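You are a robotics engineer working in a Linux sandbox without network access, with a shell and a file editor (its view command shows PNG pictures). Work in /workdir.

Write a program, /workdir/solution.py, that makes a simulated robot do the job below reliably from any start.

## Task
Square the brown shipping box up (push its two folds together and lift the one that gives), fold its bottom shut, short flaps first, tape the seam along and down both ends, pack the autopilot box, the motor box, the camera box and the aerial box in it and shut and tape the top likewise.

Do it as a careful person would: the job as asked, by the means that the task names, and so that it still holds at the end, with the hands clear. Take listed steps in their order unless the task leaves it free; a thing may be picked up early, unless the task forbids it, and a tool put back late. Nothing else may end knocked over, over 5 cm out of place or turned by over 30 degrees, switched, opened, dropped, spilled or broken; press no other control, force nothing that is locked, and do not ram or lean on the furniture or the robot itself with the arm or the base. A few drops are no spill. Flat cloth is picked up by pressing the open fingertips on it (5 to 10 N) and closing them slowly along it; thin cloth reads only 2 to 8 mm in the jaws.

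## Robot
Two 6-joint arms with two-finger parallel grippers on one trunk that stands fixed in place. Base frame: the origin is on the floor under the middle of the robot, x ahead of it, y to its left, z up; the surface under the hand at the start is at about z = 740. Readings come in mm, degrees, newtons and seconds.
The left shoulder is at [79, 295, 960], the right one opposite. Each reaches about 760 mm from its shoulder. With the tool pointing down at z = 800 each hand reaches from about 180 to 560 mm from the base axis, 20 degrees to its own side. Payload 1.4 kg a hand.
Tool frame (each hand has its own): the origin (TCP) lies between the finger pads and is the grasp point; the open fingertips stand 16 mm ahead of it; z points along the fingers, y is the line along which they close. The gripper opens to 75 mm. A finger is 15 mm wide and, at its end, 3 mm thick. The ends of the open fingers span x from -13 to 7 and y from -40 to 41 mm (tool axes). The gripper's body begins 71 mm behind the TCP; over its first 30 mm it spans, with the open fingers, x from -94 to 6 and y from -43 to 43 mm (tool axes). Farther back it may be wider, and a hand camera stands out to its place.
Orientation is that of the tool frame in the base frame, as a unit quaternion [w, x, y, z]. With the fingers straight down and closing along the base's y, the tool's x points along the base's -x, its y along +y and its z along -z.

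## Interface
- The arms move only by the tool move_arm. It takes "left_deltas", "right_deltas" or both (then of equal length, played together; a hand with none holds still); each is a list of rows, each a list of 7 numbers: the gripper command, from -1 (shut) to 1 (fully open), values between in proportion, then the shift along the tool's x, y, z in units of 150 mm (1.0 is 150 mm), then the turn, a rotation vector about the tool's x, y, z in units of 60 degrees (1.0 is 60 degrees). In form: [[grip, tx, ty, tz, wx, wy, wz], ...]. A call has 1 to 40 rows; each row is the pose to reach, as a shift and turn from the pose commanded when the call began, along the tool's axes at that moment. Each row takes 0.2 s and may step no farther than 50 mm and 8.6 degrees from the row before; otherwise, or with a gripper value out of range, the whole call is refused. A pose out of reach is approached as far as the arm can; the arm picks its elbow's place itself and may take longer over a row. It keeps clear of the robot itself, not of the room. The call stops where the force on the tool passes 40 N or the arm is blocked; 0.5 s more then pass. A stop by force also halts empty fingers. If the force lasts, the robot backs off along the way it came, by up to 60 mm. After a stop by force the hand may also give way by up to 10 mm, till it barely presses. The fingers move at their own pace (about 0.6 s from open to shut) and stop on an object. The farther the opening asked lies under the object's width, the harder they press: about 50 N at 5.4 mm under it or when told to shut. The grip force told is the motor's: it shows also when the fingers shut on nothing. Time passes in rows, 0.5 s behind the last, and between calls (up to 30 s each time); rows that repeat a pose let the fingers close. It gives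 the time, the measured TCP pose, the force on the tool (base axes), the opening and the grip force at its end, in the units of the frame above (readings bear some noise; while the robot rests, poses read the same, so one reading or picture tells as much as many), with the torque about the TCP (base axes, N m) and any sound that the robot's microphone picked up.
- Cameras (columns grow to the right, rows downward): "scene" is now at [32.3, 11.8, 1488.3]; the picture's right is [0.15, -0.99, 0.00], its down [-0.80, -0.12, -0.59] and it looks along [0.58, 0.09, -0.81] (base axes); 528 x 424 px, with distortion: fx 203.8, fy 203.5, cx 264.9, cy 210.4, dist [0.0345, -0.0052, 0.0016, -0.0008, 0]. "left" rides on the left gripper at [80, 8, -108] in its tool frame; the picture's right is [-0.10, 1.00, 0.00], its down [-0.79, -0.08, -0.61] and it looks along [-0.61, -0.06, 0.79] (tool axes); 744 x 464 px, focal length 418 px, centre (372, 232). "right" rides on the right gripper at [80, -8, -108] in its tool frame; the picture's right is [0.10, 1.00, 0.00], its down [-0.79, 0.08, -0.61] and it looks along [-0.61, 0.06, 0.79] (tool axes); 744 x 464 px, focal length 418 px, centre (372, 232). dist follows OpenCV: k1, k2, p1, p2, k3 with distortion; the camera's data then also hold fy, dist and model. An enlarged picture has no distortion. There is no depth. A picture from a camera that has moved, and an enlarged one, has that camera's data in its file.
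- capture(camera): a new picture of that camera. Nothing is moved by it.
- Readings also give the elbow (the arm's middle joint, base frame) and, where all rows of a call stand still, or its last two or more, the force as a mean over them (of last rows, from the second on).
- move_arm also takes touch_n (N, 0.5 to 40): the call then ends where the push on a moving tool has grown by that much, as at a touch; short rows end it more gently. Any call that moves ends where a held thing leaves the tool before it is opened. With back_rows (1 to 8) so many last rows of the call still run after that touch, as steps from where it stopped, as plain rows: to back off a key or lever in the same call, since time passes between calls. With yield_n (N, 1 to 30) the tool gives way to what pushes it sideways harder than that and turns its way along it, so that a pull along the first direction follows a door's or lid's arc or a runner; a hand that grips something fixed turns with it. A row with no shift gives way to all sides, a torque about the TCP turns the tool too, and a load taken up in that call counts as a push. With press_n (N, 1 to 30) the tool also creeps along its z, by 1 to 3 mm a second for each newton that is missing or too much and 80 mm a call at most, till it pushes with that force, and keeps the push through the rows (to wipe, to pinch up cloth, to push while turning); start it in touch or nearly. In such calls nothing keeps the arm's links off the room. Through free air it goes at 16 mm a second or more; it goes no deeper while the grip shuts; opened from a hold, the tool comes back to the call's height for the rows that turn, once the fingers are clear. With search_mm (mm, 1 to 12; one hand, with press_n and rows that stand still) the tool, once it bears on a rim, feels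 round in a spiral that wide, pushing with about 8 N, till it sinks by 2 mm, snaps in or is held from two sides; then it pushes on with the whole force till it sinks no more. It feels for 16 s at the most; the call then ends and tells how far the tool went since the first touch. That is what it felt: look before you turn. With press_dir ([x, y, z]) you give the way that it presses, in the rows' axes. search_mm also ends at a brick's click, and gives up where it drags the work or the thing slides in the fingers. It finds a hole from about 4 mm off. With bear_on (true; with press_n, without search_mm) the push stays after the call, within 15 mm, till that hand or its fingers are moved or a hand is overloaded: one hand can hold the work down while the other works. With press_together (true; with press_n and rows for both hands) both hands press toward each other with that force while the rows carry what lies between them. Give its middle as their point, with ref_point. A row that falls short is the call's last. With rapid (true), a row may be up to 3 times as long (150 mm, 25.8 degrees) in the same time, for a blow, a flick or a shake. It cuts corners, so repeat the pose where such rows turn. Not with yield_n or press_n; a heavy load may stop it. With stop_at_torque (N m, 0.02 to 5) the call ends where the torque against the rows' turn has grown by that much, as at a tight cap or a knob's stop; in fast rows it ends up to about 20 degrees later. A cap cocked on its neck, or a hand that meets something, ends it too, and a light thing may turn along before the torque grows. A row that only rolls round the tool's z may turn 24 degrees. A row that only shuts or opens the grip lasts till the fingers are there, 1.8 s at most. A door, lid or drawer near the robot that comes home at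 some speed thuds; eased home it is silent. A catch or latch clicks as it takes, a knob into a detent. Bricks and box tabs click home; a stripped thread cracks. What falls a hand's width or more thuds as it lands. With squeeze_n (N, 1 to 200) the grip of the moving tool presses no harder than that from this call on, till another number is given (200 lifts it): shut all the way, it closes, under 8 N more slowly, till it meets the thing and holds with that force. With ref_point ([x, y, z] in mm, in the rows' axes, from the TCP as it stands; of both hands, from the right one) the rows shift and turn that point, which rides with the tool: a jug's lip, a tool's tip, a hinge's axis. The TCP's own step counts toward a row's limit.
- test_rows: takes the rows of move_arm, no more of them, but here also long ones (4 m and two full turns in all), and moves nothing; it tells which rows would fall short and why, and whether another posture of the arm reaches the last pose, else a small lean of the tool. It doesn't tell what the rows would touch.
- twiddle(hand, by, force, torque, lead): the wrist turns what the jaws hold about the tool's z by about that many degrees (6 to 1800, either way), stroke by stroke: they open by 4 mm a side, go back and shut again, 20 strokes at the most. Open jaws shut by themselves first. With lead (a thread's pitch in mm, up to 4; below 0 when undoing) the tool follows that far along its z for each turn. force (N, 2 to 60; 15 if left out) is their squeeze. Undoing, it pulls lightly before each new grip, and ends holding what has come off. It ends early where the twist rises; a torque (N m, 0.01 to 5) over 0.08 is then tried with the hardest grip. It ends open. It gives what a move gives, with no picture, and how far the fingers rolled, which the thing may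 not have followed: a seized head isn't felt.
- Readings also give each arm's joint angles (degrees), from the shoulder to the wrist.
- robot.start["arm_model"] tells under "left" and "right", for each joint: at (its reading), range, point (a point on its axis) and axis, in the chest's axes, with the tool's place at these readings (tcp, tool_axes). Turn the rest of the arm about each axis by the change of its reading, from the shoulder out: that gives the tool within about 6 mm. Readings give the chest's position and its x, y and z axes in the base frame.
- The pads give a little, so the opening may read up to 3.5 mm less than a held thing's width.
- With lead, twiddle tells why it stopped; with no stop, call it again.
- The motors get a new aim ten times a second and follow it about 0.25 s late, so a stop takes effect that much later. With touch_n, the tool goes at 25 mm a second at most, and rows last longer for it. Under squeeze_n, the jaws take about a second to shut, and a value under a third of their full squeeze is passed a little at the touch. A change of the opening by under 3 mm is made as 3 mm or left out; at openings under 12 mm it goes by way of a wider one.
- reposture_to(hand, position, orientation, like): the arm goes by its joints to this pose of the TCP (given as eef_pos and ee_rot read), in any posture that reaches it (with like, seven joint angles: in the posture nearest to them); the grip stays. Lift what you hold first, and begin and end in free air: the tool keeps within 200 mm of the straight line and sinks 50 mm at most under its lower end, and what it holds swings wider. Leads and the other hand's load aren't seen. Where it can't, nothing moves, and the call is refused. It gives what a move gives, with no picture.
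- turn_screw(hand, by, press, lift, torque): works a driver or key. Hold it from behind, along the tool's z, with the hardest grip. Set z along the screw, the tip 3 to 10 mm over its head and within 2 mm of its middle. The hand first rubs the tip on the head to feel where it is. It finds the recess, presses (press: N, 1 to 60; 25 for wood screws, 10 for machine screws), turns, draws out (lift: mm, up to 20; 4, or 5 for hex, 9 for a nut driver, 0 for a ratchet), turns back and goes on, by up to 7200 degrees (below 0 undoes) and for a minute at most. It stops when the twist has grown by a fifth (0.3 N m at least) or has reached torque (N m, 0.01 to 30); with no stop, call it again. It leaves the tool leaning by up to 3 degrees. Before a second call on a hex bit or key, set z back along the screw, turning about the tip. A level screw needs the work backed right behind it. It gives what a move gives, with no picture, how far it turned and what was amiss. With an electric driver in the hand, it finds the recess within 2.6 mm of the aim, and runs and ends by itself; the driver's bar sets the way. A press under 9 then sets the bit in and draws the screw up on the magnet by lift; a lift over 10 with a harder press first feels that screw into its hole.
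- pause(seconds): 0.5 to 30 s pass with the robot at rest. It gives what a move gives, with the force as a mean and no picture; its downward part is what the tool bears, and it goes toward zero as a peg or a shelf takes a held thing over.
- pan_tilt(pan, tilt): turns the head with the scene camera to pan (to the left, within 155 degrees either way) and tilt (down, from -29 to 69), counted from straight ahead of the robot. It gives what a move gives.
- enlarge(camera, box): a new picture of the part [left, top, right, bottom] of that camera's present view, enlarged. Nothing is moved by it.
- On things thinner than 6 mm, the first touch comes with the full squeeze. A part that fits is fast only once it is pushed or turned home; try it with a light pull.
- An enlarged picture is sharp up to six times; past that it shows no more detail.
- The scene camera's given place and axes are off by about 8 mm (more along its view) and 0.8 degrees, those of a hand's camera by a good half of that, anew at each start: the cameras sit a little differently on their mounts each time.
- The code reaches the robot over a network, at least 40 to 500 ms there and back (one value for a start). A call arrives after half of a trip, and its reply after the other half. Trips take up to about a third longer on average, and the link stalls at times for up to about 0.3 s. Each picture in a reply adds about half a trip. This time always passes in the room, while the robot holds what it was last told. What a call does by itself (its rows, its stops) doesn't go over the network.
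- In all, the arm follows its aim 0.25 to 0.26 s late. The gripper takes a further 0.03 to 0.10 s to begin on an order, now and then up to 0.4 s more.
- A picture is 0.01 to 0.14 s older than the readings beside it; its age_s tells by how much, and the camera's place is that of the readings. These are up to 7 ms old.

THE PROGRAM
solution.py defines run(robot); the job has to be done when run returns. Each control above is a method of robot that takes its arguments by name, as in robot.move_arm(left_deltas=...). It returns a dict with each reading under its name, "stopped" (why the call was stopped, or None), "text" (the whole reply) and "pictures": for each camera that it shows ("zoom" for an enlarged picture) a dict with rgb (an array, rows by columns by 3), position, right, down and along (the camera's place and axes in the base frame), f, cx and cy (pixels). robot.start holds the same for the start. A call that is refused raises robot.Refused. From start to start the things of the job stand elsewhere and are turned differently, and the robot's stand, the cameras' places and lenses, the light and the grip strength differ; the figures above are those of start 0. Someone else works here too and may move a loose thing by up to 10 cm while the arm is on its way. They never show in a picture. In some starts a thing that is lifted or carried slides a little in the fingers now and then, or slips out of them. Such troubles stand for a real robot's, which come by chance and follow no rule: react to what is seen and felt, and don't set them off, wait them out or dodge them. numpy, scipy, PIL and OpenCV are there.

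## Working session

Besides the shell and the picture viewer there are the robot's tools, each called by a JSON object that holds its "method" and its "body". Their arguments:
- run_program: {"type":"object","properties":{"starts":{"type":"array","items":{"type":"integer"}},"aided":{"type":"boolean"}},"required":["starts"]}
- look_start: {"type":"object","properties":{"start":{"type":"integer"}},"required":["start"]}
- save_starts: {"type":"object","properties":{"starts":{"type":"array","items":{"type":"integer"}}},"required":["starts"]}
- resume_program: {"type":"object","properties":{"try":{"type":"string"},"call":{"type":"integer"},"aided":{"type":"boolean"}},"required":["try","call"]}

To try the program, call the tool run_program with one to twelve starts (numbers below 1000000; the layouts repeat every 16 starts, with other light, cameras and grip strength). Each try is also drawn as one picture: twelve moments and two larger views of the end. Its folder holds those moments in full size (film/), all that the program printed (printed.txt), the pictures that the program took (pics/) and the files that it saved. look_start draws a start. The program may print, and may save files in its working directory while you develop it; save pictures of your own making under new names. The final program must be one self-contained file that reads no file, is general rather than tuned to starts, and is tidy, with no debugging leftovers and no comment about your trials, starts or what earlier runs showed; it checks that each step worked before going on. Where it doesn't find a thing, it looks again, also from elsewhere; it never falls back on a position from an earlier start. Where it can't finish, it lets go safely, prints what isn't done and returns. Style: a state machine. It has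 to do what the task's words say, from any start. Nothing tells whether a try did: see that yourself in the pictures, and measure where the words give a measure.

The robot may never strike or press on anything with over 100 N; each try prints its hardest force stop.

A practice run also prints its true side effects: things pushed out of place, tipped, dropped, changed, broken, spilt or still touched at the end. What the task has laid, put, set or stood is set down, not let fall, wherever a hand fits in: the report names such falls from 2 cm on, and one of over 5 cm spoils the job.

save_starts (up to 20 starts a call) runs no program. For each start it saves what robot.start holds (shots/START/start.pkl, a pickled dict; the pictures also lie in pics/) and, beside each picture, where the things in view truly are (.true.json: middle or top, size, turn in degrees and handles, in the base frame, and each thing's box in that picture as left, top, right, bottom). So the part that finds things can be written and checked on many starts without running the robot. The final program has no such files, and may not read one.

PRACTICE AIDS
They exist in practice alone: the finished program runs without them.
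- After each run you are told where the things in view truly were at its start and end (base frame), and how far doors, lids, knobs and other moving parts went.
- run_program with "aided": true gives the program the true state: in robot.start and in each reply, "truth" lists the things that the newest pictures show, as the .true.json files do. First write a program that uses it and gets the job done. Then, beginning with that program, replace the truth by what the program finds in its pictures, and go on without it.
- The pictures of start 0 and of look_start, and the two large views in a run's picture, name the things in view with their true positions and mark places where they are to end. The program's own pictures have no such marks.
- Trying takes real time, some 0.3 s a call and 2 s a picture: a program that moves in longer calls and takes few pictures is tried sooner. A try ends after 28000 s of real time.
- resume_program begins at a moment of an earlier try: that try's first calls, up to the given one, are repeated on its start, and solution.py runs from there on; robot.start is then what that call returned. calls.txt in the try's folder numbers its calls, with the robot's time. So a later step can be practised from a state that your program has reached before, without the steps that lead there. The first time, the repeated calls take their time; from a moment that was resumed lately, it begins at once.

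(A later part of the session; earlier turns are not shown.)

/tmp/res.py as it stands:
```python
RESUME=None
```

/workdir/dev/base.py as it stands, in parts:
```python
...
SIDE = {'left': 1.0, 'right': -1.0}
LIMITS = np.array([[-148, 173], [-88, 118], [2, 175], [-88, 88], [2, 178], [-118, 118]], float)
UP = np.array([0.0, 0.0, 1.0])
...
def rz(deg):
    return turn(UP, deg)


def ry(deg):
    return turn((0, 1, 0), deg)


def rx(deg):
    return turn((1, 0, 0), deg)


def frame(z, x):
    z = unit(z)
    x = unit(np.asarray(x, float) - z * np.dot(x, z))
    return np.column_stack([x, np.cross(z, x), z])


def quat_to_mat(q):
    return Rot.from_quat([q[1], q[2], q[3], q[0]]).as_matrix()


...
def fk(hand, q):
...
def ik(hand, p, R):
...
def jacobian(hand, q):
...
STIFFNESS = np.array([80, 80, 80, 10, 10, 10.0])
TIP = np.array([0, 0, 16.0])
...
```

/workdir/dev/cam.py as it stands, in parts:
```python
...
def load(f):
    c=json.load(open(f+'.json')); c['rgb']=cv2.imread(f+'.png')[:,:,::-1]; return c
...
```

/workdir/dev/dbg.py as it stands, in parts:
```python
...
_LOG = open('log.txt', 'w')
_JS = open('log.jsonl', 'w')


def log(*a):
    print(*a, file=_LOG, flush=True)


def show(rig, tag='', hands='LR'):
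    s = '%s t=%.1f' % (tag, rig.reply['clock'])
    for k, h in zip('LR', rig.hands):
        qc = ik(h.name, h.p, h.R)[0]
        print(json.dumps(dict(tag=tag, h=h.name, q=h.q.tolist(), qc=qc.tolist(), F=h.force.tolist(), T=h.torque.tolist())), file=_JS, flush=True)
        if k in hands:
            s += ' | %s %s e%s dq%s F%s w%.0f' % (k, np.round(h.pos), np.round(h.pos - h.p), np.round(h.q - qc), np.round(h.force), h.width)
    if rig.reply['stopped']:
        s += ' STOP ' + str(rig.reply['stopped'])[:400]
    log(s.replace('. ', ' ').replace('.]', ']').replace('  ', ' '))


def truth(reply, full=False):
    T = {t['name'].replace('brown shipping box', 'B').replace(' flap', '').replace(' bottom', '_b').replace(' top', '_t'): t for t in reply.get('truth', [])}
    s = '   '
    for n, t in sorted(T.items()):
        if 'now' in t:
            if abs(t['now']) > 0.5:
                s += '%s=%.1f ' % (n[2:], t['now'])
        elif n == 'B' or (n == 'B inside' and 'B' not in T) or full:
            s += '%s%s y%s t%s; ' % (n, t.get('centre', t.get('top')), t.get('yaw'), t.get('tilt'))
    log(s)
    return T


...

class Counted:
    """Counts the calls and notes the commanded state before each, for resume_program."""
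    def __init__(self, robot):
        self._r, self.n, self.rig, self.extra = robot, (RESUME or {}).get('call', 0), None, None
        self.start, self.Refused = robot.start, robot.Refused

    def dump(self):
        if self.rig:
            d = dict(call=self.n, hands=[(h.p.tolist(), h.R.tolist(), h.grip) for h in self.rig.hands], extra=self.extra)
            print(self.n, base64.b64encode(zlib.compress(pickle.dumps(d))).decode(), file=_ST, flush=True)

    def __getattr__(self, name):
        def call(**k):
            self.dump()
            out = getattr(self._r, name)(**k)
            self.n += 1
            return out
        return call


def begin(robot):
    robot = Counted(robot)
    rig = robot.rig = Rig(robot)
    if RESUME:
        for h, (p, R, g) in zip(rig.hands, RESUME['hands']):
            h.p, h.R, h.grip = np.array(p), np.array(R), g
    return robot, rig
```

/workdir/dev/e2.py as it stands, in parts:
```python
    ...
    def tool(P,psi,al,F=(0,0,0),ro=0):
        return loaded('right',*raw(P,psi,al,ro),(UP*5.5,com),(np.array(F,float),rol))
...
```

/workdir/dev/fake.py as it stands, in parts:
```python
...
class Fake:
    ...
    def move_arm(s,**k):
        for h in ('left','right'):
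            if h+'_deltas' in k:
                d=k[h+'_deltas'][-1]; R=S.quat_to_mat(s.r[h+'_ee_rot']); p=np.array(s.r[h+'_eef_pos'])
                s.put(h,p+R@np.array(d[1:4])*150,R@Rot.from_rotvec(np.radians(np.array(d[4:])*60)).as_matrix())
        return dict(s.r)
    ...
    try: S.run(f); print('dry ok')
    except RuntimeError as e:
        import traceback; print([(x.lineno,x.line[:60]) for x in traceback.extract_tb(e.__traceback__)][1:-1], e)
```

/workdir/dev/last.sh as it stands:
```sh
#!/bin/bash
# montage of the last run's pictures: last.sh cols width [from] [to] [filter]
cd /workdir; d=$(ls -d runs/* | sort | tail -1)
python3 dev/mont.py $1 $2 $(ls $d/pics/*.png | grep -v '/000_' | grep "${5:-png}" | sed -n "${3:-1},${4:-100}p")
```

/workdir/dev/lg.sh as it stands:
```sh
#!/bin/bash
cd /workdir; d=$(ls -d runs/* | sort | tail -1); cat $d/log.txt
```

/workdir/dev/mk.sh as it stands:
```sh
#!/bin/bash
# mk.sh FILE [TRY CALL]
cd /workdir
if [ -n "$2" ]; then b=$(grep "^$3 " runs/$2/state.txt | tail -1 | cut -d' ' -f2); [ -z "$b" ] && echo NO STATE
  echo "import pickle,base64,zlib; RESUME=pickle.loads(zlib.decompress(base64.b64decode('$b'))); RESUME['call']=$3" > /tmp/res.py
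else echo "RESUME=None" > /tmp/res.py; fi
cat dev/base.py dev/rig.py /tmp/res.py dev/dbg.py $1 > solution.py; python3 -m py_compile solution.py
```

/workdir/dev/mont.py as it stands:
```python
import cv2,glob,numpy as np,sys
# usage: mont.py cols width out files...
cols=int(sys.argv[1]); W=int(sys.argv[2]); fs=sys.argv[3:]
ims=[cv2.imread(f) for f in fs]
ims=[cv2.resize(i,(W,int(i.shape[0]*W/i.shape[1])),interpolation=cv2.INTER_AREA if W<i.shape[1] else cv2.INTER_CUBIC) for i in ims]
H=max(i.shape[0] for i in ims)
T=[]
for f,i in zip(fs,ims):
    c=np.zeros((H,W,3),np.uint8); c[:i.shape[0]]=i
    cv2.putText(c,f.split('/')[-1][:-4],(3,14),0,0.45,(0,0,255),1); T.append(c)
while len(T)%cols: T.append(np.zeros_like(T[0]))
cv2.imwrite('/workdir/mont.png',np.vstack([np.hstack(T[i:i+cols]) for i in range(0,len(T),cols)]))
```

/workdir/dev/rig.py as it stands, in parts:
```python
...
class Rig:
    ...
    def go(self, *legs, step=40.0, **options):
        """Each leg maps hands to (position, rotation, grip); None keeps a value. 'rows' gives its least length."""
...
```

View /workdir/mont.png

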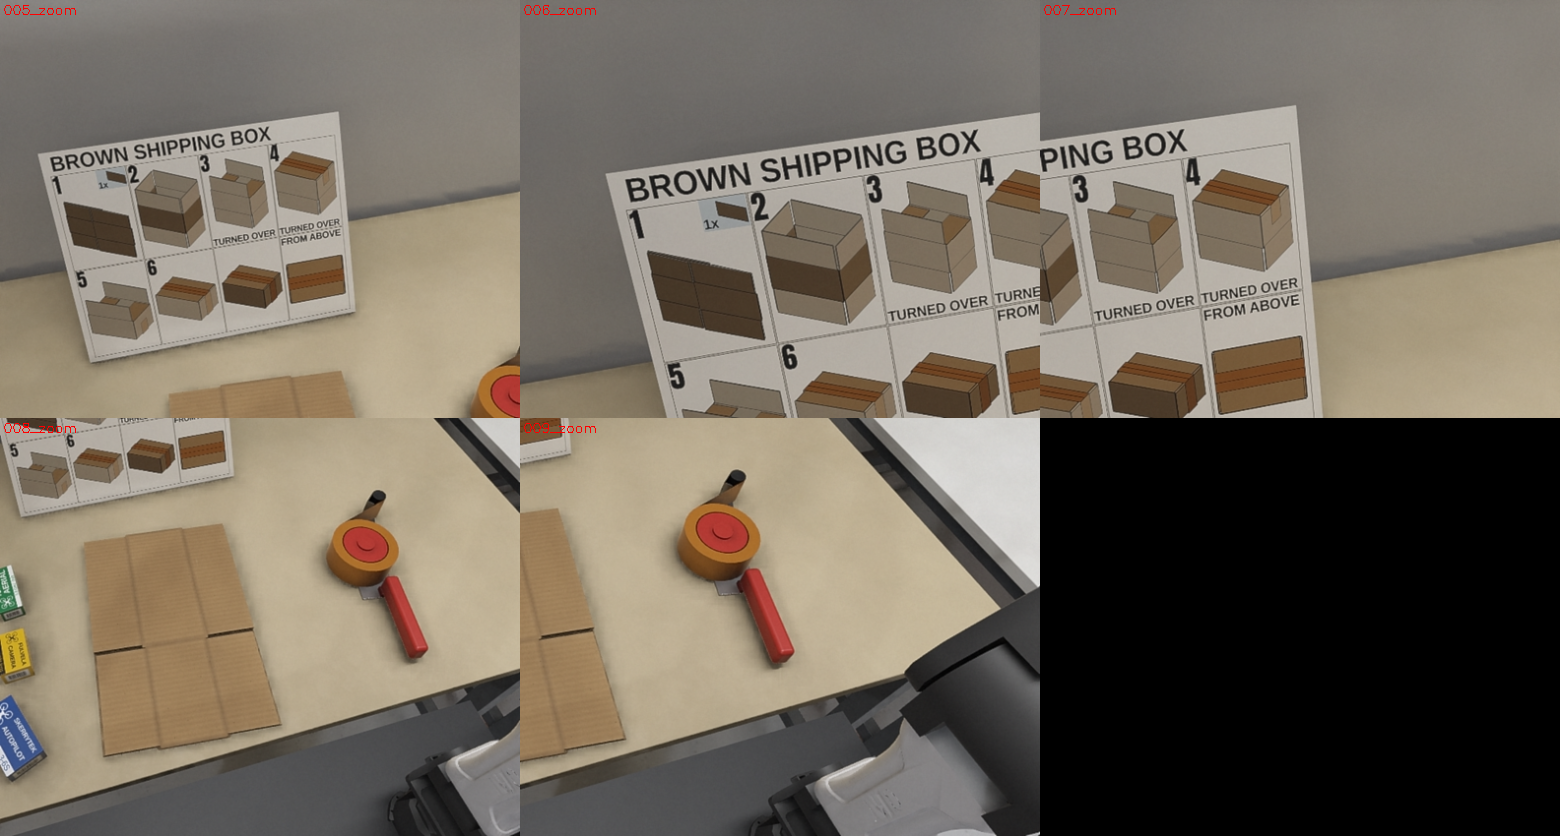

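```bash
cd /workdir; cat > dev/e9.py <<'E'

DOWN = frame([0,0,-1],[-1,0,0])
def run(robot):
    robot, rig = begin(robot); L, R = rig.hands
    rng=np.random.default_rng(1); out=[]
    base={h:ik(h.name,np.array([400,SIDE[h.name]*230,930.]),ry(-20)@DOWN)[0] for h in (L,R)}
    for i in range(40):
        leg={'swing':1}; q0={h:ik(h.name,h.p,h.R)[0] for h in (L,R)}
        for h in (L,R):
            while True:
                q=base[h]+rng.uniform(-1,1,6)*[15,20,20,25,30,40] if i%4==0 else q0[h]+rng.uniform(-1,1,6)*[4,4,4,6,6,6]
                p,Rr,_=fk(h.name,q)
                if ik(h.name,p,Rr)[1]>3 and p[2]>830 and p[0]>280 and p[0]<560 and SIDE[h.name]*p[1]>100: break
            leg[h]=(p,Rr,-1)
        rig.go(leg)
        for h in (L,R): out.append([SIDE[h.name],*q0[h],*ik(h.name,h.p,h.R)[0],*h.q])
    np.save('cal.npy',np.array(out))
E
dev/mk.sh dev/e9.py; python3 dev/fake.py
```

```text
dry ok
```

{"method": "run_program", "body": {"starts": [3,8]}}

```text
start 3: the program ran to its end; ended at 57 s after 40 calls; force stops 0; side effects: none; picture: runs/038_start3/film.png
truly, at the start (base frame, mm): brown shipping box middle [433.0, -64.0, 742.0], turned -90.0 degrees; autopilot box middle [334.0, 151.0, 755.0], turned 113.0 degrees; brown shipping box inside top [389.0, -64.0, 818.0], turned -90.0 degrees; motor box middle [576.0, 230.0, 760.0], turned 79.0 degrees; camera box middle [478.0, 144.0, 757.0], turned 5.0 degrees; aerial box middle [615.0, 132.0, 755.0], turned -86.0 degrees; brown shipping box front bottom flap middle [344.0, -64.0, 742.0], turned to 0.0 degrees (shut 90.0, open 0.0); brown shipping box left bottom flap middle [348.0, -29.0, 748.0], turned to 0.0 degrees (shut 90.0, open 0.0); brown shipping box back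 bottom flap middle [344.0, -214.0, 751.0], turned to 0.0 degrees (shut 90.0, open 0.0); brown shipping box left wall middle [433.0, -29.0, 748.0], turned to 2.0 degrees (shut 90.0, open 0.0); brown shipping box back wall middle [433.0, -214.0, 751.0], turned to 178.0 degrees (shut 90.0, open 0.0); brown shipping box left top flap middle [518.0, -29.0, 748.0], turned to 0.0 degrees (shut 90.0, open 0.0); brown shipping box front top flap middle [522.0, -64.0, 742.0], turned to 0.0 degrees (shut 90.0, open 0.0); brown shipping box back top flap middle [522.0, -214.0, 751.0], turned to 0.0 degrees (shut 90.0, open 0.0)
truly, at the end (base frame, mm): brown shipping box middle [433.0, -64.0, 742.0], turned -90.0 degrees; autopilot box middle [334.0, 151.0, 755.0], turned 113.0 degrees; brown shipping box inside top [389.0, -64.0, 818.0], turned -90.0 degrees; motor box middle [576.0, 230.0, 760.0], turned 79.0 degrees; camera box middle [478.0, 144.0, 757.0], turned 5.0 degrees; aerial box middle [615.0, 132.0, 755.0], turned -86.0 degrees; brown shipping box back wall middle [433.0, -214.0, 751.0], turned to 178.0 degrees (shut 90.0, open 0.0); brown shipping box back bottom flap middle [344.0, -214.0, 751.0], turned to 0.0 degrees (shut 90.0, open 0.0); brown shipping box back top flap middle [522.0, -214.0, 751.0], turned to 0.0 degrees (shut 90.0, open 0.0); red tape gun middle [525.0, -443.0, 769.0], turned 4.0 degrees; brown shipping box front bottom flap middle [344.0, -64.0, 742.0], turned to 0.0 degrees (shut 90.0, open 0.0); brown shipping box left wall middle [433.0, -29.0, 748.0], turned to 2.0 degrees (shut 90.0, open 0.0); brown shipping box left bottom flap middle [348.0, -29.0, 748.0], turned to 0.0 degrees (shut 90.0, open 0.0); brown shipping box front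 top flap middle [522.0, -64.0, 742.0], turned to 0.0 degrees (shut 90.0, open 0.0); brown shipping box left top flap middle [518.0, -29.0, 748.0], turned to 0.0 degrees (shut 90.0, open 0.0)
truly, parts that move: brown shipping box front bottom flap turns from 90 (shut) to 0 (open) degrees: 0 at the start, 0 to 0 on the way, 0 at the end; brown shipping box left bottom flap turns from 90 (shut) to 0 (open) degrees: 0 at the start, 0 to 0 on the way, 0 at the end; brown shipping box back bottom flap turns from 90 (shut) to 0 (open) degrees: 0 at the start, 0 to 0 on the way, 0 at the end; brown shipping box left wall turns from 90 (shut) to 0 (open) degrees: 2 at the start, 2 to 2 on the way, 2 at the end; brown shipping box back wall turns from 90 (shut) to 0 (open) degrees: 178 at the start, 178 to 178 on the way, 178 at the end; brown shipping box left top flap turns from 90 (shut) to 0 (open) degrees: 0 at the start, 0 to 0 on the way, 0 at the end; brown shipping box front top flap turns from 90 (shut) to 0 (open) degrees: 0 at the start, 0 to 0 on the way, 0 at the end; brown shipping box back top flap turns from 90 (shut) to 0 (open) degrees: 0 at the start, 0 to 0 on the way, 0 at the end

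start 8: the program ran to its end; ended at 55 s after 40 calls; force stops 0; side effects: none; picture: runs/038_start8/film.png
truly, at the start (base frame, mm): brown shipping box middle [432.0, -5.0, 742.0], turned -74.0 degrees; autopilot box middle [319.0, 204.0, 755.0], turned -103.0 degrees; brown shipping box inside top [389.0, -17.0, 818.0], turned -74.0 degrees; motor box middle [700.0, 182.0, 760.0], turned 86.0 degrees; camera box middle [434.0, 303.0, 757.0], turned -150.0 degrees; aerial box middle [536.0, 270.0, 755.0], turned 127.0 degrees; brown shipping box left bottom flap middle [341.0, 6.0, 748.0], turned to 0.0 degrees (shut 90.0, open 0.0); brown shipping box front bottom flap middle [346.0, -29.0, 742.0], turned to 0.0 degrees (shut 90.0, open 0.0); brown shipping box back bottom flap middle [387.0, -173.0, 751.0], turned to 0.0 degrees (shut 90.0, open 0.0); brown shipping box left wall middle [423.0, 29.0, 748.0], turned to 2.0 degrees (shut 90.0, open 0.0); brown shipping box back wall middle [472.0, -149.0, 751.0], turned to 178.0 degrees (shut 90.0, open 0.0); brown shipping box left top flap middle [504.0, 52.0, 748.0], turned to 0.0 degrees (shut 90.0, open 0.0); brown shipping box front top flap middle [518.0, 19.0, 742.0], turned to 0.0 degrees (shut 90.0, open 0.0); brown shipping box back top flap middle [558.0, -125.0, 751.0], turned to 0.0 degrees (shut 90.0, open 0.0)
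truly, at the end (base frame, mm): brown shipping box middle [432.0, -5.0, 742.0], turned -74.0 degrees; autopilot box middle [319.0, 204.0, 755.0], turned -103.0 degrees; brown shipping box inside top [389.0, -17.0, 818.0], turned -74.0 degrees; motor box middle [700.0, 182.0, 760.0], turned 86.0 degrees; camera box middle [434.0, 303.0, 757.0], turned -150.0 degrees; aerial box middle [536.0, 270.0, 755.0], turned 127.0 degrees; brown shipping box right bottom flap middle [400.0, -206.0, 744.0], turned to -0.0 degrees (shut 90.0, open 0.0); brown shipping box back bottom flap middle [387.0, -173.0, 751.0], turned to 0.0 degrees (shut 90.0, open 0.0); brown shipping box right wall middle [482.0, -183.0, 744.0], turned to 2.0 degrees (shut 90.0, open 0.0); brown shipping box back wall middle [472.0, -149.0, 751.0], turned to 178.0 degrees (shut 90.0, open 0.0); red tape gun middle [488.0, -440.0, 769.0], turned -5.0 degrees; brown shipping box back top flap middle [558.0, -125.0, 751.0], turned to 0.0 degrees (shut 90.0, open 0.0); brown shipping box front bottom flap middle [346.0, -29.0, 742.0], turned to 0.0 degrees (shut 90.0, open 0.0); brown shipping box left top flap middle [504.0, 52.0, 748.0], turned to 0.0 degrees (shut 90.0, open 0.0); brown shipping box left wall middle [423.0, 29.0, 748.0], turned to 2.0 degrees (shut 90.0, open 0.0); brown shipping box left bottom flap middle [341.0, 6.0, 748.0], turned to 0.0 degrees (shut 90.0, open 0.0)
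truly, parts that move: brown shipping box left bottom flap turns from 90 (shut) to 0 (open) degrees: 0 at the start, 0 to 0 on the way, 0 at the end; brown shipping box front bottom flap turns from 90 (shut) to 0 (open) degrees: 0 at the start, 0 to 0 on the way, 0 at the end; brown shipping box back bottom flap turns from 90 (shut) to 0 (open) degrees: 0 at the start, 0 to 0 on the way, 0 at the end; brown shipping box left wall turns from 90 (shut) to 0 (open) degrees: 2 at the start, 2 to 2 on the way, 2 at the end; brown shipping box back wall turns from 90 (shut) to 0 (open) degrees: 178 at the start, 178 to 178 on the way, 178 at the end; brown shipping box left top flap turns from 90 (shut) to 0 (open) degrees: 0 at the start, 0 to 0 on the way, 0 at the end; brown shipping box front top flap turns from 90 (shut) to 0 (open) degrees: 0 at the start, 0 to 0 on the way, 0 at the end; brown shipping box back top flap turns from 90 (shut) to 0 (open) degrees: 0 at the start, 0 to 0 on the way, 0 at the end
```

```bash
cd /workdir; cat > /tmp/a.py <<'E'
import sys; sys.path.insert(0,'dev'); import numpy as np; from base import *
np.set_printoptions(precision=2,suppress=True,linewidth=150)
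for r in ('038_start3','038_start8'):
    a=np.load(f'runs/{r}/cal.npy')
    for s in (1,-1):
        b=a[a[:,0]==s]; q0,qc,qm=b[:,1:7],b[:,7:13],b[:,13:19]
        prev=np.vstack([q0[:1],qm[:-1]]); d=qm-prev; e=qm-qc; o=''
        for j in range(6):
            up=d[:,j]>0.4; dn=d[:,j]<-0.4
            o+=' J%d %.2f±%.2f/%.2f±%.2f'%(j+1,e[up,j].mean(),e[up,j].std(),e[dn,j].mean(),e[dn,j].std())
        print(r,s,o)
import matplotlib; matplotlib.use('Agg'); import matplotlib.pyplot as plt
f,ax=plt.subplots(2,6,figsize=(16,5))
for i,r in enumerate(('038_start3','038_start8')):
  a=np.load(f'runs/{r}/cal.npy')
  for s in (1,-1):
    b=a[a[:,0]==s]; q0,qc,qm=b[:,1:7],b[:,7:13],b[:,13:19]; prev=np.vstack([q0[:1],qm[:-1]])
    for j in range(6): ax[i,j].plot(np.clip(qc[:,j]-prev[:,j],-8,8),qm[:,j]-qc[:,j],'.'); ax[i,j].grid(True)
plt.tight_layout(); plt.savefig('mont.png',dpi=80)
E
python3 /tmp/a.py
```

```text
038_start3 1  J1 -0.28±0.13/0.23±0.14 J2 -0.44±0.30/0.75±0.16 J3 -0.34±0.30/0.35±0.33 J4 -0.26±0.16/0.22±0.27 J5 -0.42±0.16/0.32±0.15 J6 -0.31±0.17/0.18±0.14
038_start3 -1  J1 -0.23±0.18/0.20±0.13 J2 -0.29±0.14/0.64±0.14 J3 -0.60±0.23/0.30±0.31 J4 -0.15±0.29/0.66±0.20 J5 -0.29±0.11/0.30±0.14 J6 -0.30±0.13/0.23±0.19
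038_start8 1  J1 -0.20±0.16/0.24±0.20 J2 -0.56±0.22/0.55±0.27 J3 -0.24±0.39/0.54±0.32 J4 -0.25±0.30/0.24±0.33 J5 -0.35±0.19/0.32±0.11 J6 -0.25±0.22/0.32±0.25
038_start8 -1  J1 -0.12±0.21/0.21±0.28 J2 -0.60±0.24/0.52±0.40 J3 -0.15±0.33/0.32±0.34 J4 -0.15±0.34/0.25±0.31 J5 -0.24±0.20/0.35±0.17 J6 -0.32±0.20/0.36±0.30Traceback (most recent call last):
  File "/tmp/a.py", line 12, in <module>
    import matplotlib; matplotlib.use('Agg'); import matplotlib.pyplot as plt
    ^^^^^^^^^^^^^^^^^
ModuleNotFoundError: No module named 'matplotlib'
```

```bash
cd /workdir; cp dev/rig.py dev/rig_old.py; cp dev/dbg.py dev/dbg_old.py; cat > dev/rig.py <<'E'


FRICTION = np.array([0.23, 0.55, 0.38, 0.28, 0.32, 0.28])
NO_PUSH = np.zeros(6)


class Trouble(Exception):
    pass


class Aim:
    """A pose of a hand, its opening, and the push that it gives there at a point of the tool."""

    def __init__(self, p=None, R=None, grip=None, push=(0, 0, 0), at=TIP):
        self.p, self.R, self.grip = p, R, grip
        self.push, self.at = np.array(push, float), np.array(at, float)

    def after(self, last):
        p, R, grip = (b if a is None else a for a, b in zip((self.p, self.R, self.grip), (last.p, last.R, last.grip)))
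        return Aim(np.array(p, float), R, grip, self.push, self.at)

    def wrench(self):
        return np.r_[self.push, np.cross(self.R @ self.at / 1000, self.push)]


def tip_aim(tip, R, grip=-1, push=(0, 0, 0), at=TIP):
    return Aim(np.asarray(tip, float) - R @ at, R, grip, push, at)


class Hand:
    def __init__(self, name):
        self.name, self.side = name, SIDE[name]
        self.weight, self.weight_at = 0.0, np.zeros(3)
        self.lead, self.bias = np.zeros(6), np.zeros(6)

    def read(self, reply):
        n = self.name
        self.q = np.delete(np.array(reply[n + '_joint angles'], float), 2)
        self.pos = np.array(reply[n + '_eef_pos'], float)
        self.rot = quat_to_mat(reply[n + '_ee_rot'])
        self.force = np.array(reply[n + '_contact_force'], float)
        self.width = float(reply[n + '_grip_width'])
        self.tip = self.pos + self.rot @ TIP

    def rest_at(self, p, R, grip):
        self.sent = (np.array(p, float), R)
        self.aim = Aim(self.sent[0], R, grip)
        self.lead, self.bias = np.zeros(6), np.zeros(6)

    def error(self):
        return self.pos + self.rot @ self.aim.at - self.aim.p - self.aim.R @ self.aim.at

    def command(self, q, R, wrench):
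        """The pose to ask for so that the soft joints come to rest at q while giving this wrench."""
        carried = np.r_[UP, np.cross(R @ self.weight_at / 1000, UP)] * self.weight
        give = np.degrees(jacobian(self.name, q).T @ (wrench + carried) / STIFFNESS)
        return q + give + self.lead + self.bias


def near_stand(hand, q):
    """Whether the camera or the wrist would come too near the plate that carries the arms."""
    p, R, joints = fk(hand, q)
    parts = [(p + R @ [80, 8 * SIDE[hand], -108], 32), (joints[2], 42), (joints[3], 42)]
    return any(np.hypot(max(c[0] - 165, 0), max(c[2] - 835, 0)) < r for c, r in parts)


def way(hand, start, end, swing):
    """The pose at each fraction of a leg: on a straight line, or with the joints turning evenly."""
    if swing:
        q0, q1 = ik(hand, start.p, start.R)[0], ik(hand, end.p, end.R)[0]
        return lambda s: fk(hand, q0 + (q1 - q0) * s)[:2]
    w = Rot.from_matrix(start.R.T @ end.R).as_rotvec()
    a, b = start.p + start.R @ end.at, end.p + end.R @ end.at

    def pose(s):
        R = start.R @ Rot.from_rotvec(w * s).as_matrix()
        return a + (b - a) * s - R @ end.at, R
    return pose


def rows_needed(poses, step):
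    """How many rows a list of evenly spaced poses takes."""
    pace = max(max(np.linalg.norm(b[0] - a[0]) / step, np.degrees(Rot.from_matrix(a[1].T @ b[1]).magnitude()) / 7.0)
               for a, b in zip(poses, poses[1:]))
    return int(np.ceil((len(poses) - 1) * pace))


class Rig:
    def __init__(self, robot):
        self.robot = robot
        self.L, self.R = self.hands = Hand('left'), Hand('right')
        self.note(robot.start)
        for h in self.hands:
            h.rest_at(h.pos, h.rot, h.width / 37.5 - 1 if h.width < 70 else 1.0)

    def note(self, reply):
        self.reply = reply
        for h in self.hands:
            h.read(reply)
        return reply

    def go(self, *legs, step=38.0, **options):
        """Plays legs, each of which maps hands to aims and may give 'rows' (its least length), 'step' and 'swing'."""
        used = [h for h in self.hands if any(h in leg for leg in legs)]
        now = {h: h.aim for h in used}
        plan = {h: [] for h in used}
        for leg in legs:
            to = {h: leg[h].after(now[h]) if h in leg else now[h] for h in used}
            ways = {h: way(h.name, now[h], to[h], leg.get('swing')) for h in used}
            n = max([leg.get('rows', 1)] + [int(np.linalg.norm(to[h].push - now[h].push) / 4 + 0.99) for h in used] +
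                    [rows_needed([w(s) for s in np.linspace(0, 1, 9)], leg.get('step', step)) for w in ways.values()])
            for h in used:
                for s in np.arange(1, n + 1) / n:
                    p, R = ways[h](s)
                    q, margin = ik(h.name, p, R)
                    if margin < 0 or near_stand(h.name, q):
                        raise Trouble('the %s hand cannot reach %s %s' % (h.name, np.round(p), np.round(q)))
                    plan[h].append((q, R, now[h].wrench() * (1 - s) + to[h].wrench() * s, to[h].grip, bool(leg.get('swing')) and h in leg))
            now = to
        rows = {h: self.commands(h, plan[h]) for h in used}
        for h in used:
            h.aim = now[h]
        return self.send(rows, options)

    @staticmethod
    def commands(h, plan):
        rows, last = [], ik(h.name, h.aim.p, h.aim.R)[0]
        for q, R, wrench, grip, fade in plan:
            h.lead, last = np.clip(h.lead + q - last, -FRICTION, FRICTION), q
            h.bias = h.bias * (0.6 if fade else 1.0)
            asked = np.clip(h.command(q, R, wrench), LIMITS[:, 0] + 0.3, LIMITS[:, 1] - 0.3)
            asked[2] = max(asked[2], 20.0)
            rows.append(fk(h.name, asked)[:2] + (grip,))
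        return rows

    def send(self, rows, options):
        """Sends rows, parting those that step too far. After a stop the hands aim where they are."""
        last = {h: h.sent for h in rows}
        fine = {h: [] for h in rows}
        for i in range(len(next(iter(rows.values())))):
            n = max(1, max(rows_needed([last[h], rows[h][i]], 44.0) for h in rows))
            for h in rows:
                part = way(h.name, Aim(*last[h]), Aim(*rows[h][i][:2], at=np.zeros(3)), False)
                fine[h] += [part(k / n) + rows[h][i][2:] for k in range(1, n + 1)]
                last[h] = rows[h][i][:2]
        for i in range(0, len(next(iter(fine.values()))), 40):
            args = {}
            for h in rows:
                p0, R0 = h.sent
                args[h.name + '_deltas'] = [[float(g), *(R0.T @ (p - p0) / 150).tolist(), *(np.degrees(Rot.from_matrix(R0.T @ R).as_rotvec()) / 60).tolist()]
                                            for p, R, g in fine[h][i:i + 40]]
            stopped = self.note(self.robot.move_arm(**args, **options))['stopped']
            for h in rows:
                h.sent = fine[h][i:i + 40][-1][:2]
                if stopped:
                    h.rest_at(h.pos, h.rot, fine[h][i][2])
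            if stopped:
                return stopped
        return None

    def correct(self, *hands, gain=0.8, most=6.0):
        """Adds what each hand still lacks of its aim to its command, up to a push of about `most` newtons."""
        for h in hands:
            bias = h.bias + gain * (ik(h.name, h.aim.p, h.aim.R)[0] - ik(h.name, h.pos, h.rot)[0])
            cap = most * np.array([0.3, 0.3, 0.3, 1.2, 1.0, 0.6])
            h.bias = bias / max(1.0, np.max(np.abs(bias) / cap))

    def settle(self, *hands, within=1.5, tries=3, most=6.0):
        for _ in range(tries):
            off = [h for h in hands if np.linalg.norm(h.error()) > within]
            if off:
                self.correct(*off, most=most)
                self.go({**{h: h.aim for h in off}, 'rows': 2})
E
python3 - <<'E'
s=open('/workdir/dev/dbg.py').read()
a=s.index('def show('); b=s.index('def truth(')
s=s[:a]+'''def show(rig, tag='', hands='LR'):
    s = '%s t=%.0f' % (tag, rig.reply['clock'])
    for k, h in zip('LR', rig.hands):
        if k in hands:
            s += ' | %s %s e%s b%s F%s w%.0f' % (k, np.round(h.pos + h.rot @ h.aim.at), np.round(h.error()), np.round(h.bias), np.round(h.force), h.width)
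    if rig.reply['stopped']:
        s += ' STOP ' + str(rig.reply['stopped'])[:400]
    import re
    log(re.sub(r'-0\\b(?!\\.\\d)', '0', re.sub(r' +', ' ', s.replace('. ', ' ').replace('.]', ']'))).replace('[ ', '['))


'''+s[b:]
s=s.replace("_JS = open('log.jsonl', 'w')\n","")
s=s.replace("hands=[(h.p.tolist(), h.R.tolist(), h.grip) for h in self.rig.hands]","hands=[(h.sent[0].tolist(), h.sent[1].tolist(), h.aim.grip) for h in self.rig.hands], full=[plain(h) for h in self.rig.hands]")
s=s.replace("class Counted:","""def plain(h):
    a = getattr(h, 'done', h.aim)
    return dict(aim=[np.array(v).tolist() for v in (a.p, a.R, a.grip, a.push, a.at)], weight=h.weight, **{k: np.array(v).tolist() for k, v in zip(('lead', 'bias'), getattr(h, 'done2', (h.lead, h.bias)))}, weight_at=np.array(h.weight_at).tolist())


class Counted:""")
s=s.replace("""            h.p, h.R, h.grip = np.array(p), np.array(R), g
""","""            h.rest_at(np.array(p), np.array(R), g)
        for h, d in zip(rig.hands, RESUME.get('full', [])):
            a = d['aim']; h.aim = Aim(np.array(a[0]), np.array(a[1]), a[2], a[3], a[4]); h.weight = d['weight']
            for k in ('lead', 'bias', 'weight_at'): setattr(h, k, np.array(d[k]))
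    go = rig.go
    def noted(*a, **k):
        for h in rig.hands: h.done, h.done2 = h.aim, (h.lead, h.bias)
        out = go(*a, **k)
        for h in rig.hands: h.done, h.done2 = h.aim, (h.lead, h.bias)
        return out
    rig.go = noted
""")
open('/workdir/dev/dbg.py','w').write(s)
s=open('/workdir/dev/fake.py').read().replace('except RuntimeError as e','except (RuntimeError, S.Trouble) as e'); open('/workdir/dev/fake.py','w').write(s)
E
cat > dev/e10.py <<'E'

DOWN = frame([0,0,-1],[-1,0,0])
def run(robot):
    robot, rig = begin(robot); L, R = rig.hands
    def pic(tag):
        show(rig,tag); T=truth(robot.enlarge(camera='scene', box=[150, 90, 370, 266])); return T
    c=np.array([443.5,-41,913.]); B=rz(7)
    def short(h,th,r=58,off=3,f=None,lean=None):
        s=h.side; t=np.radians(th); w=np.array([0,-s*np.sin(t),np.cos(t)]); n=np.array([0,-s*np.cos(t),-np.sin(t)])
        lean=lean or np.interp(th,[0,90,135],[50,33,20])
        if f is None: f=np.interp(th,[0,22,60,95,135],[.05,.15,.25,.3,.35])/r*1000
        Rr=B@ry(-15)@rx(-s*lean)@frame([0,0,-1],[0,s,0])
        return tip_aim(c+B@([5,s*108,0]+w*r-n*off),Rr,-1,B@n*f)
    def both(*a,**k): return {h:short(h,*a,**k) for h in (L,R)}
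    rig.go({h:Aim(h.aim.p+[-20,h.side*60,20],grip=-1) for h in (L,R)},{**both(0,60,50,0),'swing':1},both(0,58,15,0)); pic('near')
    for th in (22,45,68,90,112,135):
        rig.go({**both(th),'step':12}); pic('fold%d'%th); rig.correct(L,R,gain=.6,most=4)
    rig.settle(L,R,most=5); pic('end')
    for hold in (1,25,25):
        rig.go({**both(112),'step':12},{**both(135),'step':12},{**both(135),'rows':hold}); pic('held')
        rig.go(both(90,f=0),both(50,f=0)); pic('rest')
    robot.dump()
E
dev/mk.sh dev/e10.py 035_start3 57; python3 dev/fake.py
```

```text
dry ok
```

{"method": "resume_program", "body": {"try": "035_start3", "call": 57, "aided": true}}

```text
start 3: the program ran to its end; ended at 170 s after 30 calls; force stops 0; side effects: none; picture: runs/039_start3/film.png
truly, at the start (base frame, mm): brown shipping box middle [433.0, -64.0, 742.0], turned -90.0 degrees; autopilot box middle [334.0, 151.0, 755.0], turned 113.0 degrees; brown shipping box inside top [389.0, -64.0, 818.0], turned -90.0 degrees; motor box middle [576.0, 230.0, 760.0], turned 79.0 degrees; camera box middle [478.0, 144.0, 757.0], turned 5.0 degrees; aerial box middle [615.0, 132.0, 755.0], turned -86.0 degrees; brown shipping box front bottom flap middle [344.0, -64.0, 742.0], turned to 0.0 degrees (shut 90.0, open 0.0); brown shipping box left bottom flap middle [348.0, -29.0, 748.0], turned to 0.0 degrees (shut 90.0, open 0.0); brown shipping box back bottom flap middle [344.0, -214.0, 751.0], turned to 0.0 degrees (shut 90.0, open 0.0); brown shipping box left wall middle [433.0, -29.0, 748.0], turned to 2.0 degrees (shut 90.0, open 0.0); brown shipping box back wall middle [433.0, -214.0, 751.0], turned to 178.0 degrees (shut 90.0, open 0.0); brown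 shipping box left top flap middle [518.0, -29.0, 748.0], turned to 0.0 degrees (shut 90.0, open 0.0); brown shipping box front top flap middle [522.0, -64.0, 742.0], turned to 0.0 degrees (shut 90.0, open 0.0); brown shipping box back top flap middle [522.0, -214.0, 751.0], turned to 0.0 degrees (shut 90.0, open 0.0)
truly, at the end (base frame, mm): brown shipping box middle [365.0, -49.0, 866.0], turned -84.0 degrees; autopilot box middle [334.0, 151.0, 755.0], turned 113.0 degrees; brown shipping box inside top [442.0, -41.0, 911.0], turned -84.0 degrees; motor box middle [576.0, 230.0, 760.0], turned 79.0 degrees; camera box middle [478.0, 144.0, 757.0], turned 5.0 degrees; aerial box middle [615.0, 132.0, 755.0], turned -86.0 degrees; brown shipping box right bottom flap middle [452.0, -118.0, 922.0], turned to 76.3 degrees (shut 90.0, open 0.0); brown shipping box left bottom flap middle [433.0, 29.0, 917.0], turned to 85.0 degrees (shut 90.0, open 0.0); brown shipping box back bottom flap middle [520.0, -39.0, 955.0], turned to -1.4 degrees (shut 90.0, open 0.0); brown shipping box front bottom flap middle [365.0, -49.0, 955.0], turned to -1.4 degrees (shut 90.0, open 0.0); brown shipping box left wall middle [430.0, 67.0, 866.0], turned to 87.4 degrees (shut 90.0, open 0.0); brown shipping box right wall middle [454.0, -155.0, 866.0], turned to 87.4 degrees (shut 90.0, open 0.0); brown shipping box back wall middle [519.0, -39.0, 866.0], turned to 92.6 degrees (shut 90.0, open 0.0); brown shipping box left top flap middle [430.0, 67.0, 782.0], turned to -0.0 degrees (shut 90.0, open 0.0); brown shipping box right top flap middle [454.0, -155.0, 782.0], turned to 0.0 degrees (shut 90.0, open 0.0); brown shipping box back top flap middle [519.0, -39.0, 778.0], turned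 to 0.1 degrees (shut 90.0, open 0.0)
truly, parts that move: brown shipping box front bottom flap turns from 90 (shut) to 0 (open) degrees: 0 at the start, -2.3 to 0 on the way, -1.4 at the end; brown shipping box left bottom flap turns from 90 (shut) to 0 (open) degrees: 0 at the start, -1.5 to 150.4 on the way, 85 at the end; brown shipping box back bottom flap turns from 90 (shut) to 0 (open) degrees: 0 at the start, -1.6 to 0.2 on the way, -1.4 at the end; brown shipping box left wall turns from 90 (shut) to 0 (open) degrees: 2 at the start, 2 to 87.7 on the way, 87.4 at the end; brown shipping box back wall turns from 90 (shut) to 0 (open) degrees: 178 at the start, 92.3 to 178 on the way, 92.6 at the end; brown shipping box left top flap turns from 90 (shut) to 0 (open) degrees: 0 at the start, 0 to 0 on the way, -0 at the end; brown shipping box front top flap turns from 90 (shut) to 0 (open) degrees: 0 at the start, 0 to 1.9 on the way, 1.9 at the end; brown shipping box back top flap turns from 90 (shut) to 0 (open) degrees: 0 at the start, 0 to 0.1 on the way, 0.1 at the end
```

```bash
cd /workdir; dev/lg.sh; dev/last.sh 5 300
```

```text
near t=131 | L [433 81 969] e[0 -1 -2] b[0 0 0 0 0 0] F[-3 2 -1] w0 | R [464 -163 968] e[0 0 -3] b[0 0 0 0 0 0] F[2 -1 0] w0
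   B[367.0, -46.0, 866.0] y-83.0 t90; back wall=93.4 front_t=1.2 left wall=86.6 left_b=-1.5 right wall=86.6 right_b=-1.4 
fold22 t=133 | L [440 57 964] e[2 9 -4] b[0 0 0 0 0 0] F[-2 6 2] w0 | R [461 -133 965] e[2 -4 -3] b[0 0 0 0 0 0] F[1 -4 2] w0
   B[367.0, -46.0, 866.0] y-83.0 t90; back wall=93.4 front_t=1.2 left wall=86.6 left_b=16.3 right wall=86.6 right_b=20.0 
fold45 t=135 | L [439 32 951] e[-1 4 -5] b[0 0 0 0 -1 0] F[-3 7 1] w0 | R [458 -114 953] e[1 -5 -4] b[0 0 0 0 0 0] F[2 -4 2] w0
   B[366.0, -46.0, 866.0] y-83.0 t90; back wall=94.5 back_b=-0.7 front_b=-1.0 front_t=1.8 left wall=85.5 left_b=44.4 right wall=85.5 right_b=42.0 
fold68 t=137 | L [439 21 937] e[-2 6 0] b[0 0 0 -1 -1 0] F[-4 8 4] w0 | R [456 -102 938] e[1 -7 0] b[0 0 0 0 -1 0] F[0 -4 3] w0
   B[366.0, -48.0, 866.0] y-84.0 t90; back wall=93.7 back_b=-1.6 front_b=-2.2 front_t=1.5 left wall=86.3 left_b=65.0 right wall=86.3 right_b=60.6 
fold90 t=138 | L [439 10 910] e[-4 0 -6] b[1 0 0 -1 -2 0] F[-3 2 2] w0 | R [452 -93 909] e[-3 -3 -7] b[1 0 0 0 -2 0] F[-1 -2 4] w0
   B[365.0, -50.0, 866.0] y-84.0 t90; back wall=92.4 back_b=-1.5 front_b=-1.5 front_t=1.9 left wall=87.6 left_b=101.8 right wall=87.6 right_b=92.2 
fold112 t=140 | L [433 9 885] e[-9 -3 -9] b[0 0 -1 -2 -2 0] F[-2 1 2] w0 | R [448 -93 887] e[-7 0 -7] b[0 0 0 -1 -2 0] F[0 1 4] w0
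   B[365.0, -50.0, 866.0] y-84.0 t90; back wall=92.3 back_b=-1.4 front_b=-1.5 front_t=1.9 left wall=87.7 left_b=125.4 right wall=87.7 right_b=112.0 
fold135 t=141 | L [435 30 869] e[-6 6 -5] b[0 -1 -1 -2 -1 0] F[0 -2 1] w0 | R [454 -110 873] e[-2 -5 -1] b[0 -1 0 -1 -2 0] F[-1 0 3] w0
   B[365.0, -50.0, 866.0] y-84.0 t90; back wall=92.3 back_b=-1.4 front_b=-1.5 front_t=1.9 left wall=87.7 left_b=150.4 right wall=87.7 right_b=130.5 
end t=145 | L [441 26 871] e[0 2 -3] b[1 -2 -1 -4 -1 -1] F[1 0 2] w0 | R [454 -106 870] e[-2 -1 -5] b[1 -1 -1 -2 -3 -1] F[-1 0 1] w0
   B[365.0, -50.0, 866.0] y-84.0 t90; back wall=92.3 back_b=-1.4 front_b=-1.5 front_t=1.9 left wall=87.7 left_b=146.0 right wall=87.7 right_b=131.6 
held t=147 | L [445 25 880] e[4 1 6] b[1 -2 -1 -4 -1 -1] F[-3 1 1] w0 | R [461 -105 879] e[4 0 5] b[1 -1 -1 -2 -3 -1] F[-1 0 3] w0
   B[365.0, -50.0, 866.0] y-84.0 t90; back wall=92.4 back_b=-1.4 front_b=-1.5 left wall=87.6 left_b=139.3 right wall=87.6 right_b=123.5 
rest t=150 | L [453 6 985] e[12 -18 32] b[1 -2 -1 -4 -1 -1] F[3 -2 1] w0 | R [463 -89 976] e[6 17 23] b[1 -1 -1 -2 -3 -1] F[-3 -1 -2] w0
   B[366.0, -50.0, 866.0] y-84.0 t90; back wall=92.6 back_b=-1.4 front_b=-1.4 left wall=87.4 left_b=85.0 right wall=87.4 right_b=76.3 
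held t=157 | L [444 24 880] e[3 0 6] b[1 -2 -1 -4 -1 -1] F[-2 0 2] w0 | R [459 -106 878] e[2 -1 4] b[1 -1 -1 -2 -3 -1] F[-1 1 2] w0
   B[365.0, -50.0, 866.0] y-84.0 t90; back wall=92.5 back_b=-1.4 front_b=-1.4 left wall=87.5 left_b=138.3 right wall=87.5 right_b=125.5 
rest t=160 | L [454 7 982] e[13 -18 29] b[1 -2 -1 -4 -1 -1] F[4 -2 1] w0 | R [463 -89 976] e[6 16 23] b[1 -1 -1 -2 -3 -1] F[-1 1 -3] w0
   B[366.0, -49.0, 866.0] y-84.0 t90; back wall=92.6 back_b=-1.4 front_b=-1.4 left wall=87.4 left_b=90.6 right wall=87.4 right_b=76.4 
held t=167 | L [445 24 878] e[5 0 4] b[1 -2 -1 -4 -1 -1] F[-1 -1 2] w0 | R [460 -106 879] e[4 -1 5] b[1 -1 -1 -2 -3 -1] F[-1 0 2] w0
   B[365.0, -50.0, 866.0] y-84.0 t90; back wall=92.5 back_b=-1.4 front_b=-1.4 left wall=87.5 left_b=139.7 right wall=87.5 right_b=124.4 
rest t=169 | L [453 7 983] e[13 -18 31] b[1 -2 -1 -4 -1 -1] F[3 -4 2] w0 | R [465 -90 976] e[8 16 23] b[1 -1 -1 -2 -3 -1] F[-2 0 -3] w0
   B[365.0, -49.0, 866.0] y-84.0 t90; back wall=92.6 back_b=-1.4 front_b=-1.4 left wall=87.4 left_b=85.0 right wall=87.4 right_b=76.3 
```

```bash
cd /workdir
cat > dev/k5.py <<'E'
import sys; sys.path.insert(0,'/workdir/dev')
from base import *
exec(open('/workdir/dev/rig.py').read())
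np.set_printoptions(precision=0,suppress=True,linewidth=170)
ROLLER=np.array([142,-51,0.])
def grasp(gx,t,flip):
    return np.array([gx,-17,0.]), frame([np.sin(np.radians(t)),0,-np.cos(np.radians(t))],[-flip,0,0])
def pose(P,psi,al,g):
    G=rz(psi)@ry(al)@rx(90); return P+G@(g[0]-ROLLER), G@g[1]
def path(c,psi,top):
    u=rz(psi)@[1,0,0]; c=np.array([c[0],c[1],top])
    return [(c+u*124-UP*55,85),(c+u*124,85),(c+u*110+UP*12,70),(c+UP*12,40),(c-u*110+UP*12,30),(c-u*124,20),(c-u*124-UP*55,20),(c-u*124-UP*55,60)]
if __name__=='__main__':
  for flip in (1,-1):
    for t in (0,25,45):
      for psi in (15,0,-30,-60,-90,-120):
        g=grasp(-45,t*1,flip); best=[]
        for top in (920,848):
          b=(-999,)
          for x in range(340,521,20):
            for y in range(-250,101,25):
                m=999
                for P,al in path((x,y),psi,top):
                    q,mm=ik('right',*pose(P,psi,al,g)); m=min(m,mm-(50 if mm>0 and near_stand('right',q) else 0))
                    if m<b[0]: break
                if m>b[0]: b=(round(m),x,y)
          best.append(b)
        print(flip,t,psi,best)
E
timeout 500 python3 dev/k5.py
```

```text
1 0 15 [(-57, 480, 0), (-57, 500, 0)]
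1 0 0 [(-57, 520, -125), (-57, 520, -125)]
1 0 -30 [(-57, 340, -150), (-57, 340, -100)]
1 0 -60 [(-57, 340, -250), (-57, 340, -225)]
1 0 -90 [(-57, 340, -250), (-57, 340, -250)]
1 0 -120 [(-57, 340, -250), (-57, 360, -150)]
1 25 15 [(-14, 340, 50), (1, 360, -75)]
1 25 0 [(-13, 420, -25), (-1, 400, -150)]
1 25 -30 [(-13, 400, -250), (-24, 520, -125)]
1 25 -60 [(-36, 520, -250), (-36, 520, -250)]
1 25 -90 [(-49, 340, -225), (-49, 340, -225)]
1 25 -120 [(-62, 360, -250), (-54, 360, -250)]
1 45 15 [(-31, 340, -50), (-8, 360, -75)]
1 45 0 [(-18, 380, -25), (-6, 340, -125)]
1 45 -30 [(-20, 460, -250), (-15, 500, -225)]
1 45 -60 [(-42, 340, -125), (-42, 340, -125)]
1 45 -90 [(-48, 440, -250), (-48, 440, -250)]
1 45 -120 [(-109, 340, -250), (-100, 340, -250)]
-1 0 15 [(-5, 380, 100), (-41, 440, 100)]
-1 0 0 [(2, 440, 100), (-21, 480, 100)]
-1 0 -30 [(26, 520, 100), (15, 340, 100)]
-1 0 -60 [(44, 520, 25), (32, 520, 50)]
-1 0 -90 [(34, 520, -250), (24, 520, -250)]
-1 0 -120 [(13, 460, -250), (7, 460, -250)]
-1 25 15 [(-36, 340, -50), (-16, 340, -50)]
-1 25 0 [(18, 340, 50), (10, 340, 100)]
-1 25 -30 [(33, 460, -50), (35, 460, 75)]
-1 25 -60 [(30, 520, -250), (29, 520, -225)]
-1 25 -90 [(13, 520, -250), (13, 520, -250)]
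-1 25 -120 [(-132, 340, -250), (-122, 340, -250)]
-1 45 15 [(-49, 340, -175), (-11, 340, -100)]
-1 45 0 [(-20, 340, -150), (16, 340, 0)]
-1 45 -30 [(13, 400, -50), (18, 460, -100)]
-1 45 -60 [(13, 480, -250), (16, 520, -250)]
-1 45 -90 [(-69, 340, -250), (-55, 340, -250)]
-1 45 -120 [(-179, 340, -250), (-168, 340, -250)]
```

```bash
cd /workdir; cat > /tmp/a.py <<'E'
import sys; sys.path.insert(0,'/workdir/dev')
from k5 import *
for flip,t,psi,c in ((1,0,0,(500,-100)),(1,0,-60,(480,-150)),(1,25,0,(420,-100)),(-1,0,-90,(470,-150)),(-1,10,-60,(470,-100))):
    print(flip,t,psi,c)
    for P,al in path(c,psi,920):
        p,R=pose(P,psi,al,grasp(-45,t,flip)); q,m=ik('right',p,R); print('   ',al,p,q,round(m),near_stand('right',q))
E
python3 /tmp/a.py
```

```text
1 0 0 (500, -100)
    85 [ 642. -100. 1054.] [  3.  68.  47. -25.   3. 175.] -57 False
    85 [ 642. -100. 1109.] [  3.  65.  39. -15.   3. 175.] -57 False
    70 [ 578. -100. 1119.] [  4.  48.  70. -27.   4. 160.] -42 False
    40 [ 379. -100. 1078.] [  5.  15. 129. -55.   5. 130.] -12 False
    30 [ 245. -100. 1055.] [  9.  -8. 160. -62.   9. 120.] -2 False
    20 [ 212. -100. 1016.] [ 10.  -4. 169. -76.  10. 110.] 6 False
    20 [ 212. -100.  961.] [  10.   26.  171. -107.   10.  110.] -19 False
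    60 [ 312. -100. 1044.] [  7.  10. 151. -72.   7. 150.] -32 False
1 0 -60 (480, -150)
    85 [ 551. -273. 1054.] [-10.  22. 132. -64.  50. 175.] -57 False
    85 [ 551. -273. 1109.] [-10.  13. 128. -51.  50. 175.] -57 False
    70 [ 519. -218. 1119.] [ -2.   5. 134. -49.  58. 160.] -42 False
    40 [ 419.  -45. 1078.] [ 32.  -1. 148. -57.  92. 130.] -12 False
    30 [ 353.   71. 1055.] [ 57.   9. 143. -62. 117. 120.] -2 False
    20 [ 336.   99. 1016.] [ 61.  19. 141. -70. 121. 110.] 8 False
    20 [336.  99. 961.] [ 61.  32. 142. -84. 121. 110.] 4 False
    60 [ 386.   13. 1044.] [ 48.  12. 149. -71. 108. 150.] -32 False
1 25 0 (420, -100)
    85 [ 562. -100. 1054.] [ 4. 55. 39. 74. 26. 98.] 14 False
    85 [ 562. -100. 1109.] [ 4. 61. 14. 92. 26. 98.] -21 False
    70 [ 498. -100. 1119.] [ 4. 28. 72. 53. 27. 99.] 19 False
    40 [ 299. -100. 1078.] [  8. -25. 143.   3.  32. 100.] 18 False
    30 [ 165. -100. 1055.] [ 21. -73. 164.  16.  45. 105.] 11 False
    20 [ 132. -100. 1016.] [  35. -100.  174.   25.   59.  103.] -12 False
    20 [ 132. -100.  961.] [  35. -130.  184.   45.   59.  103.] -42 False
    60 [ 232. -100. 1044.] [ 11. -38. 152.  19.  32. 108.] 10 False
-1 0 -90 (470, -150)
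    85 [ 470. -292. 1054.] [  3. -16. 147. -41.  93.  -5.] 28 False
    85 [ 470. -292. 1109.] [  3. -21. 137. -26.  93.  -5.] 38 False
    70 [ 470. -228. 1119.] [ 20. -18. 133. -25. 110. -20.] 42 False
    40 [ 470.  -29. 1078.] [ 51.  15. 114. -39. 141. -50.] 37 False
    30 [ 470.  105. 1055.] [ 61.  41.  82. -33. 151. -60.] 27 False
    20 [ 470.  138. 1016.] [ 63.  52.  73. -35. 153. -70.] 25 False
    20 [470. 138. 961.] [ 63.  58.  75. -43. 153. -70.] 25 False
    60 [ 470.   38. 1044.] [ 56.  26. 105. -41. 146. -30.] 32 False
-1 10 -60 (470, -100)
    85 [ 541. -223. 1054.] [  1.   3. 120. -22.  62. -10.] 55 False
    85 [ 541. -223. 1109.] [  1.  -0. 110.  -9.  62. -10.] 60 False
    70 [ 509. -168. 1119.] [ 14.  -7. 116.  -9.  78. -22.] 59 False
    40 [ 409.    5. 1078.] [ 56.   1. 124. -27. 123. -46.] 51 False
    30 [ 343.  121. 1055.] [ 74.  20. 108. -31. 142. -54.] 36 False
    20 [ 326.  149. 1016.] [ 77.  31. 106. -41. 147. -65.] 31 False
    20 [326. 149. 961.] [ 77.  38. 109. -51. 147. -65.] 31 False
    60 [ 376.   63. 1044.] [ 63.   7. 121. -27. 127. -24.] 51 False
```

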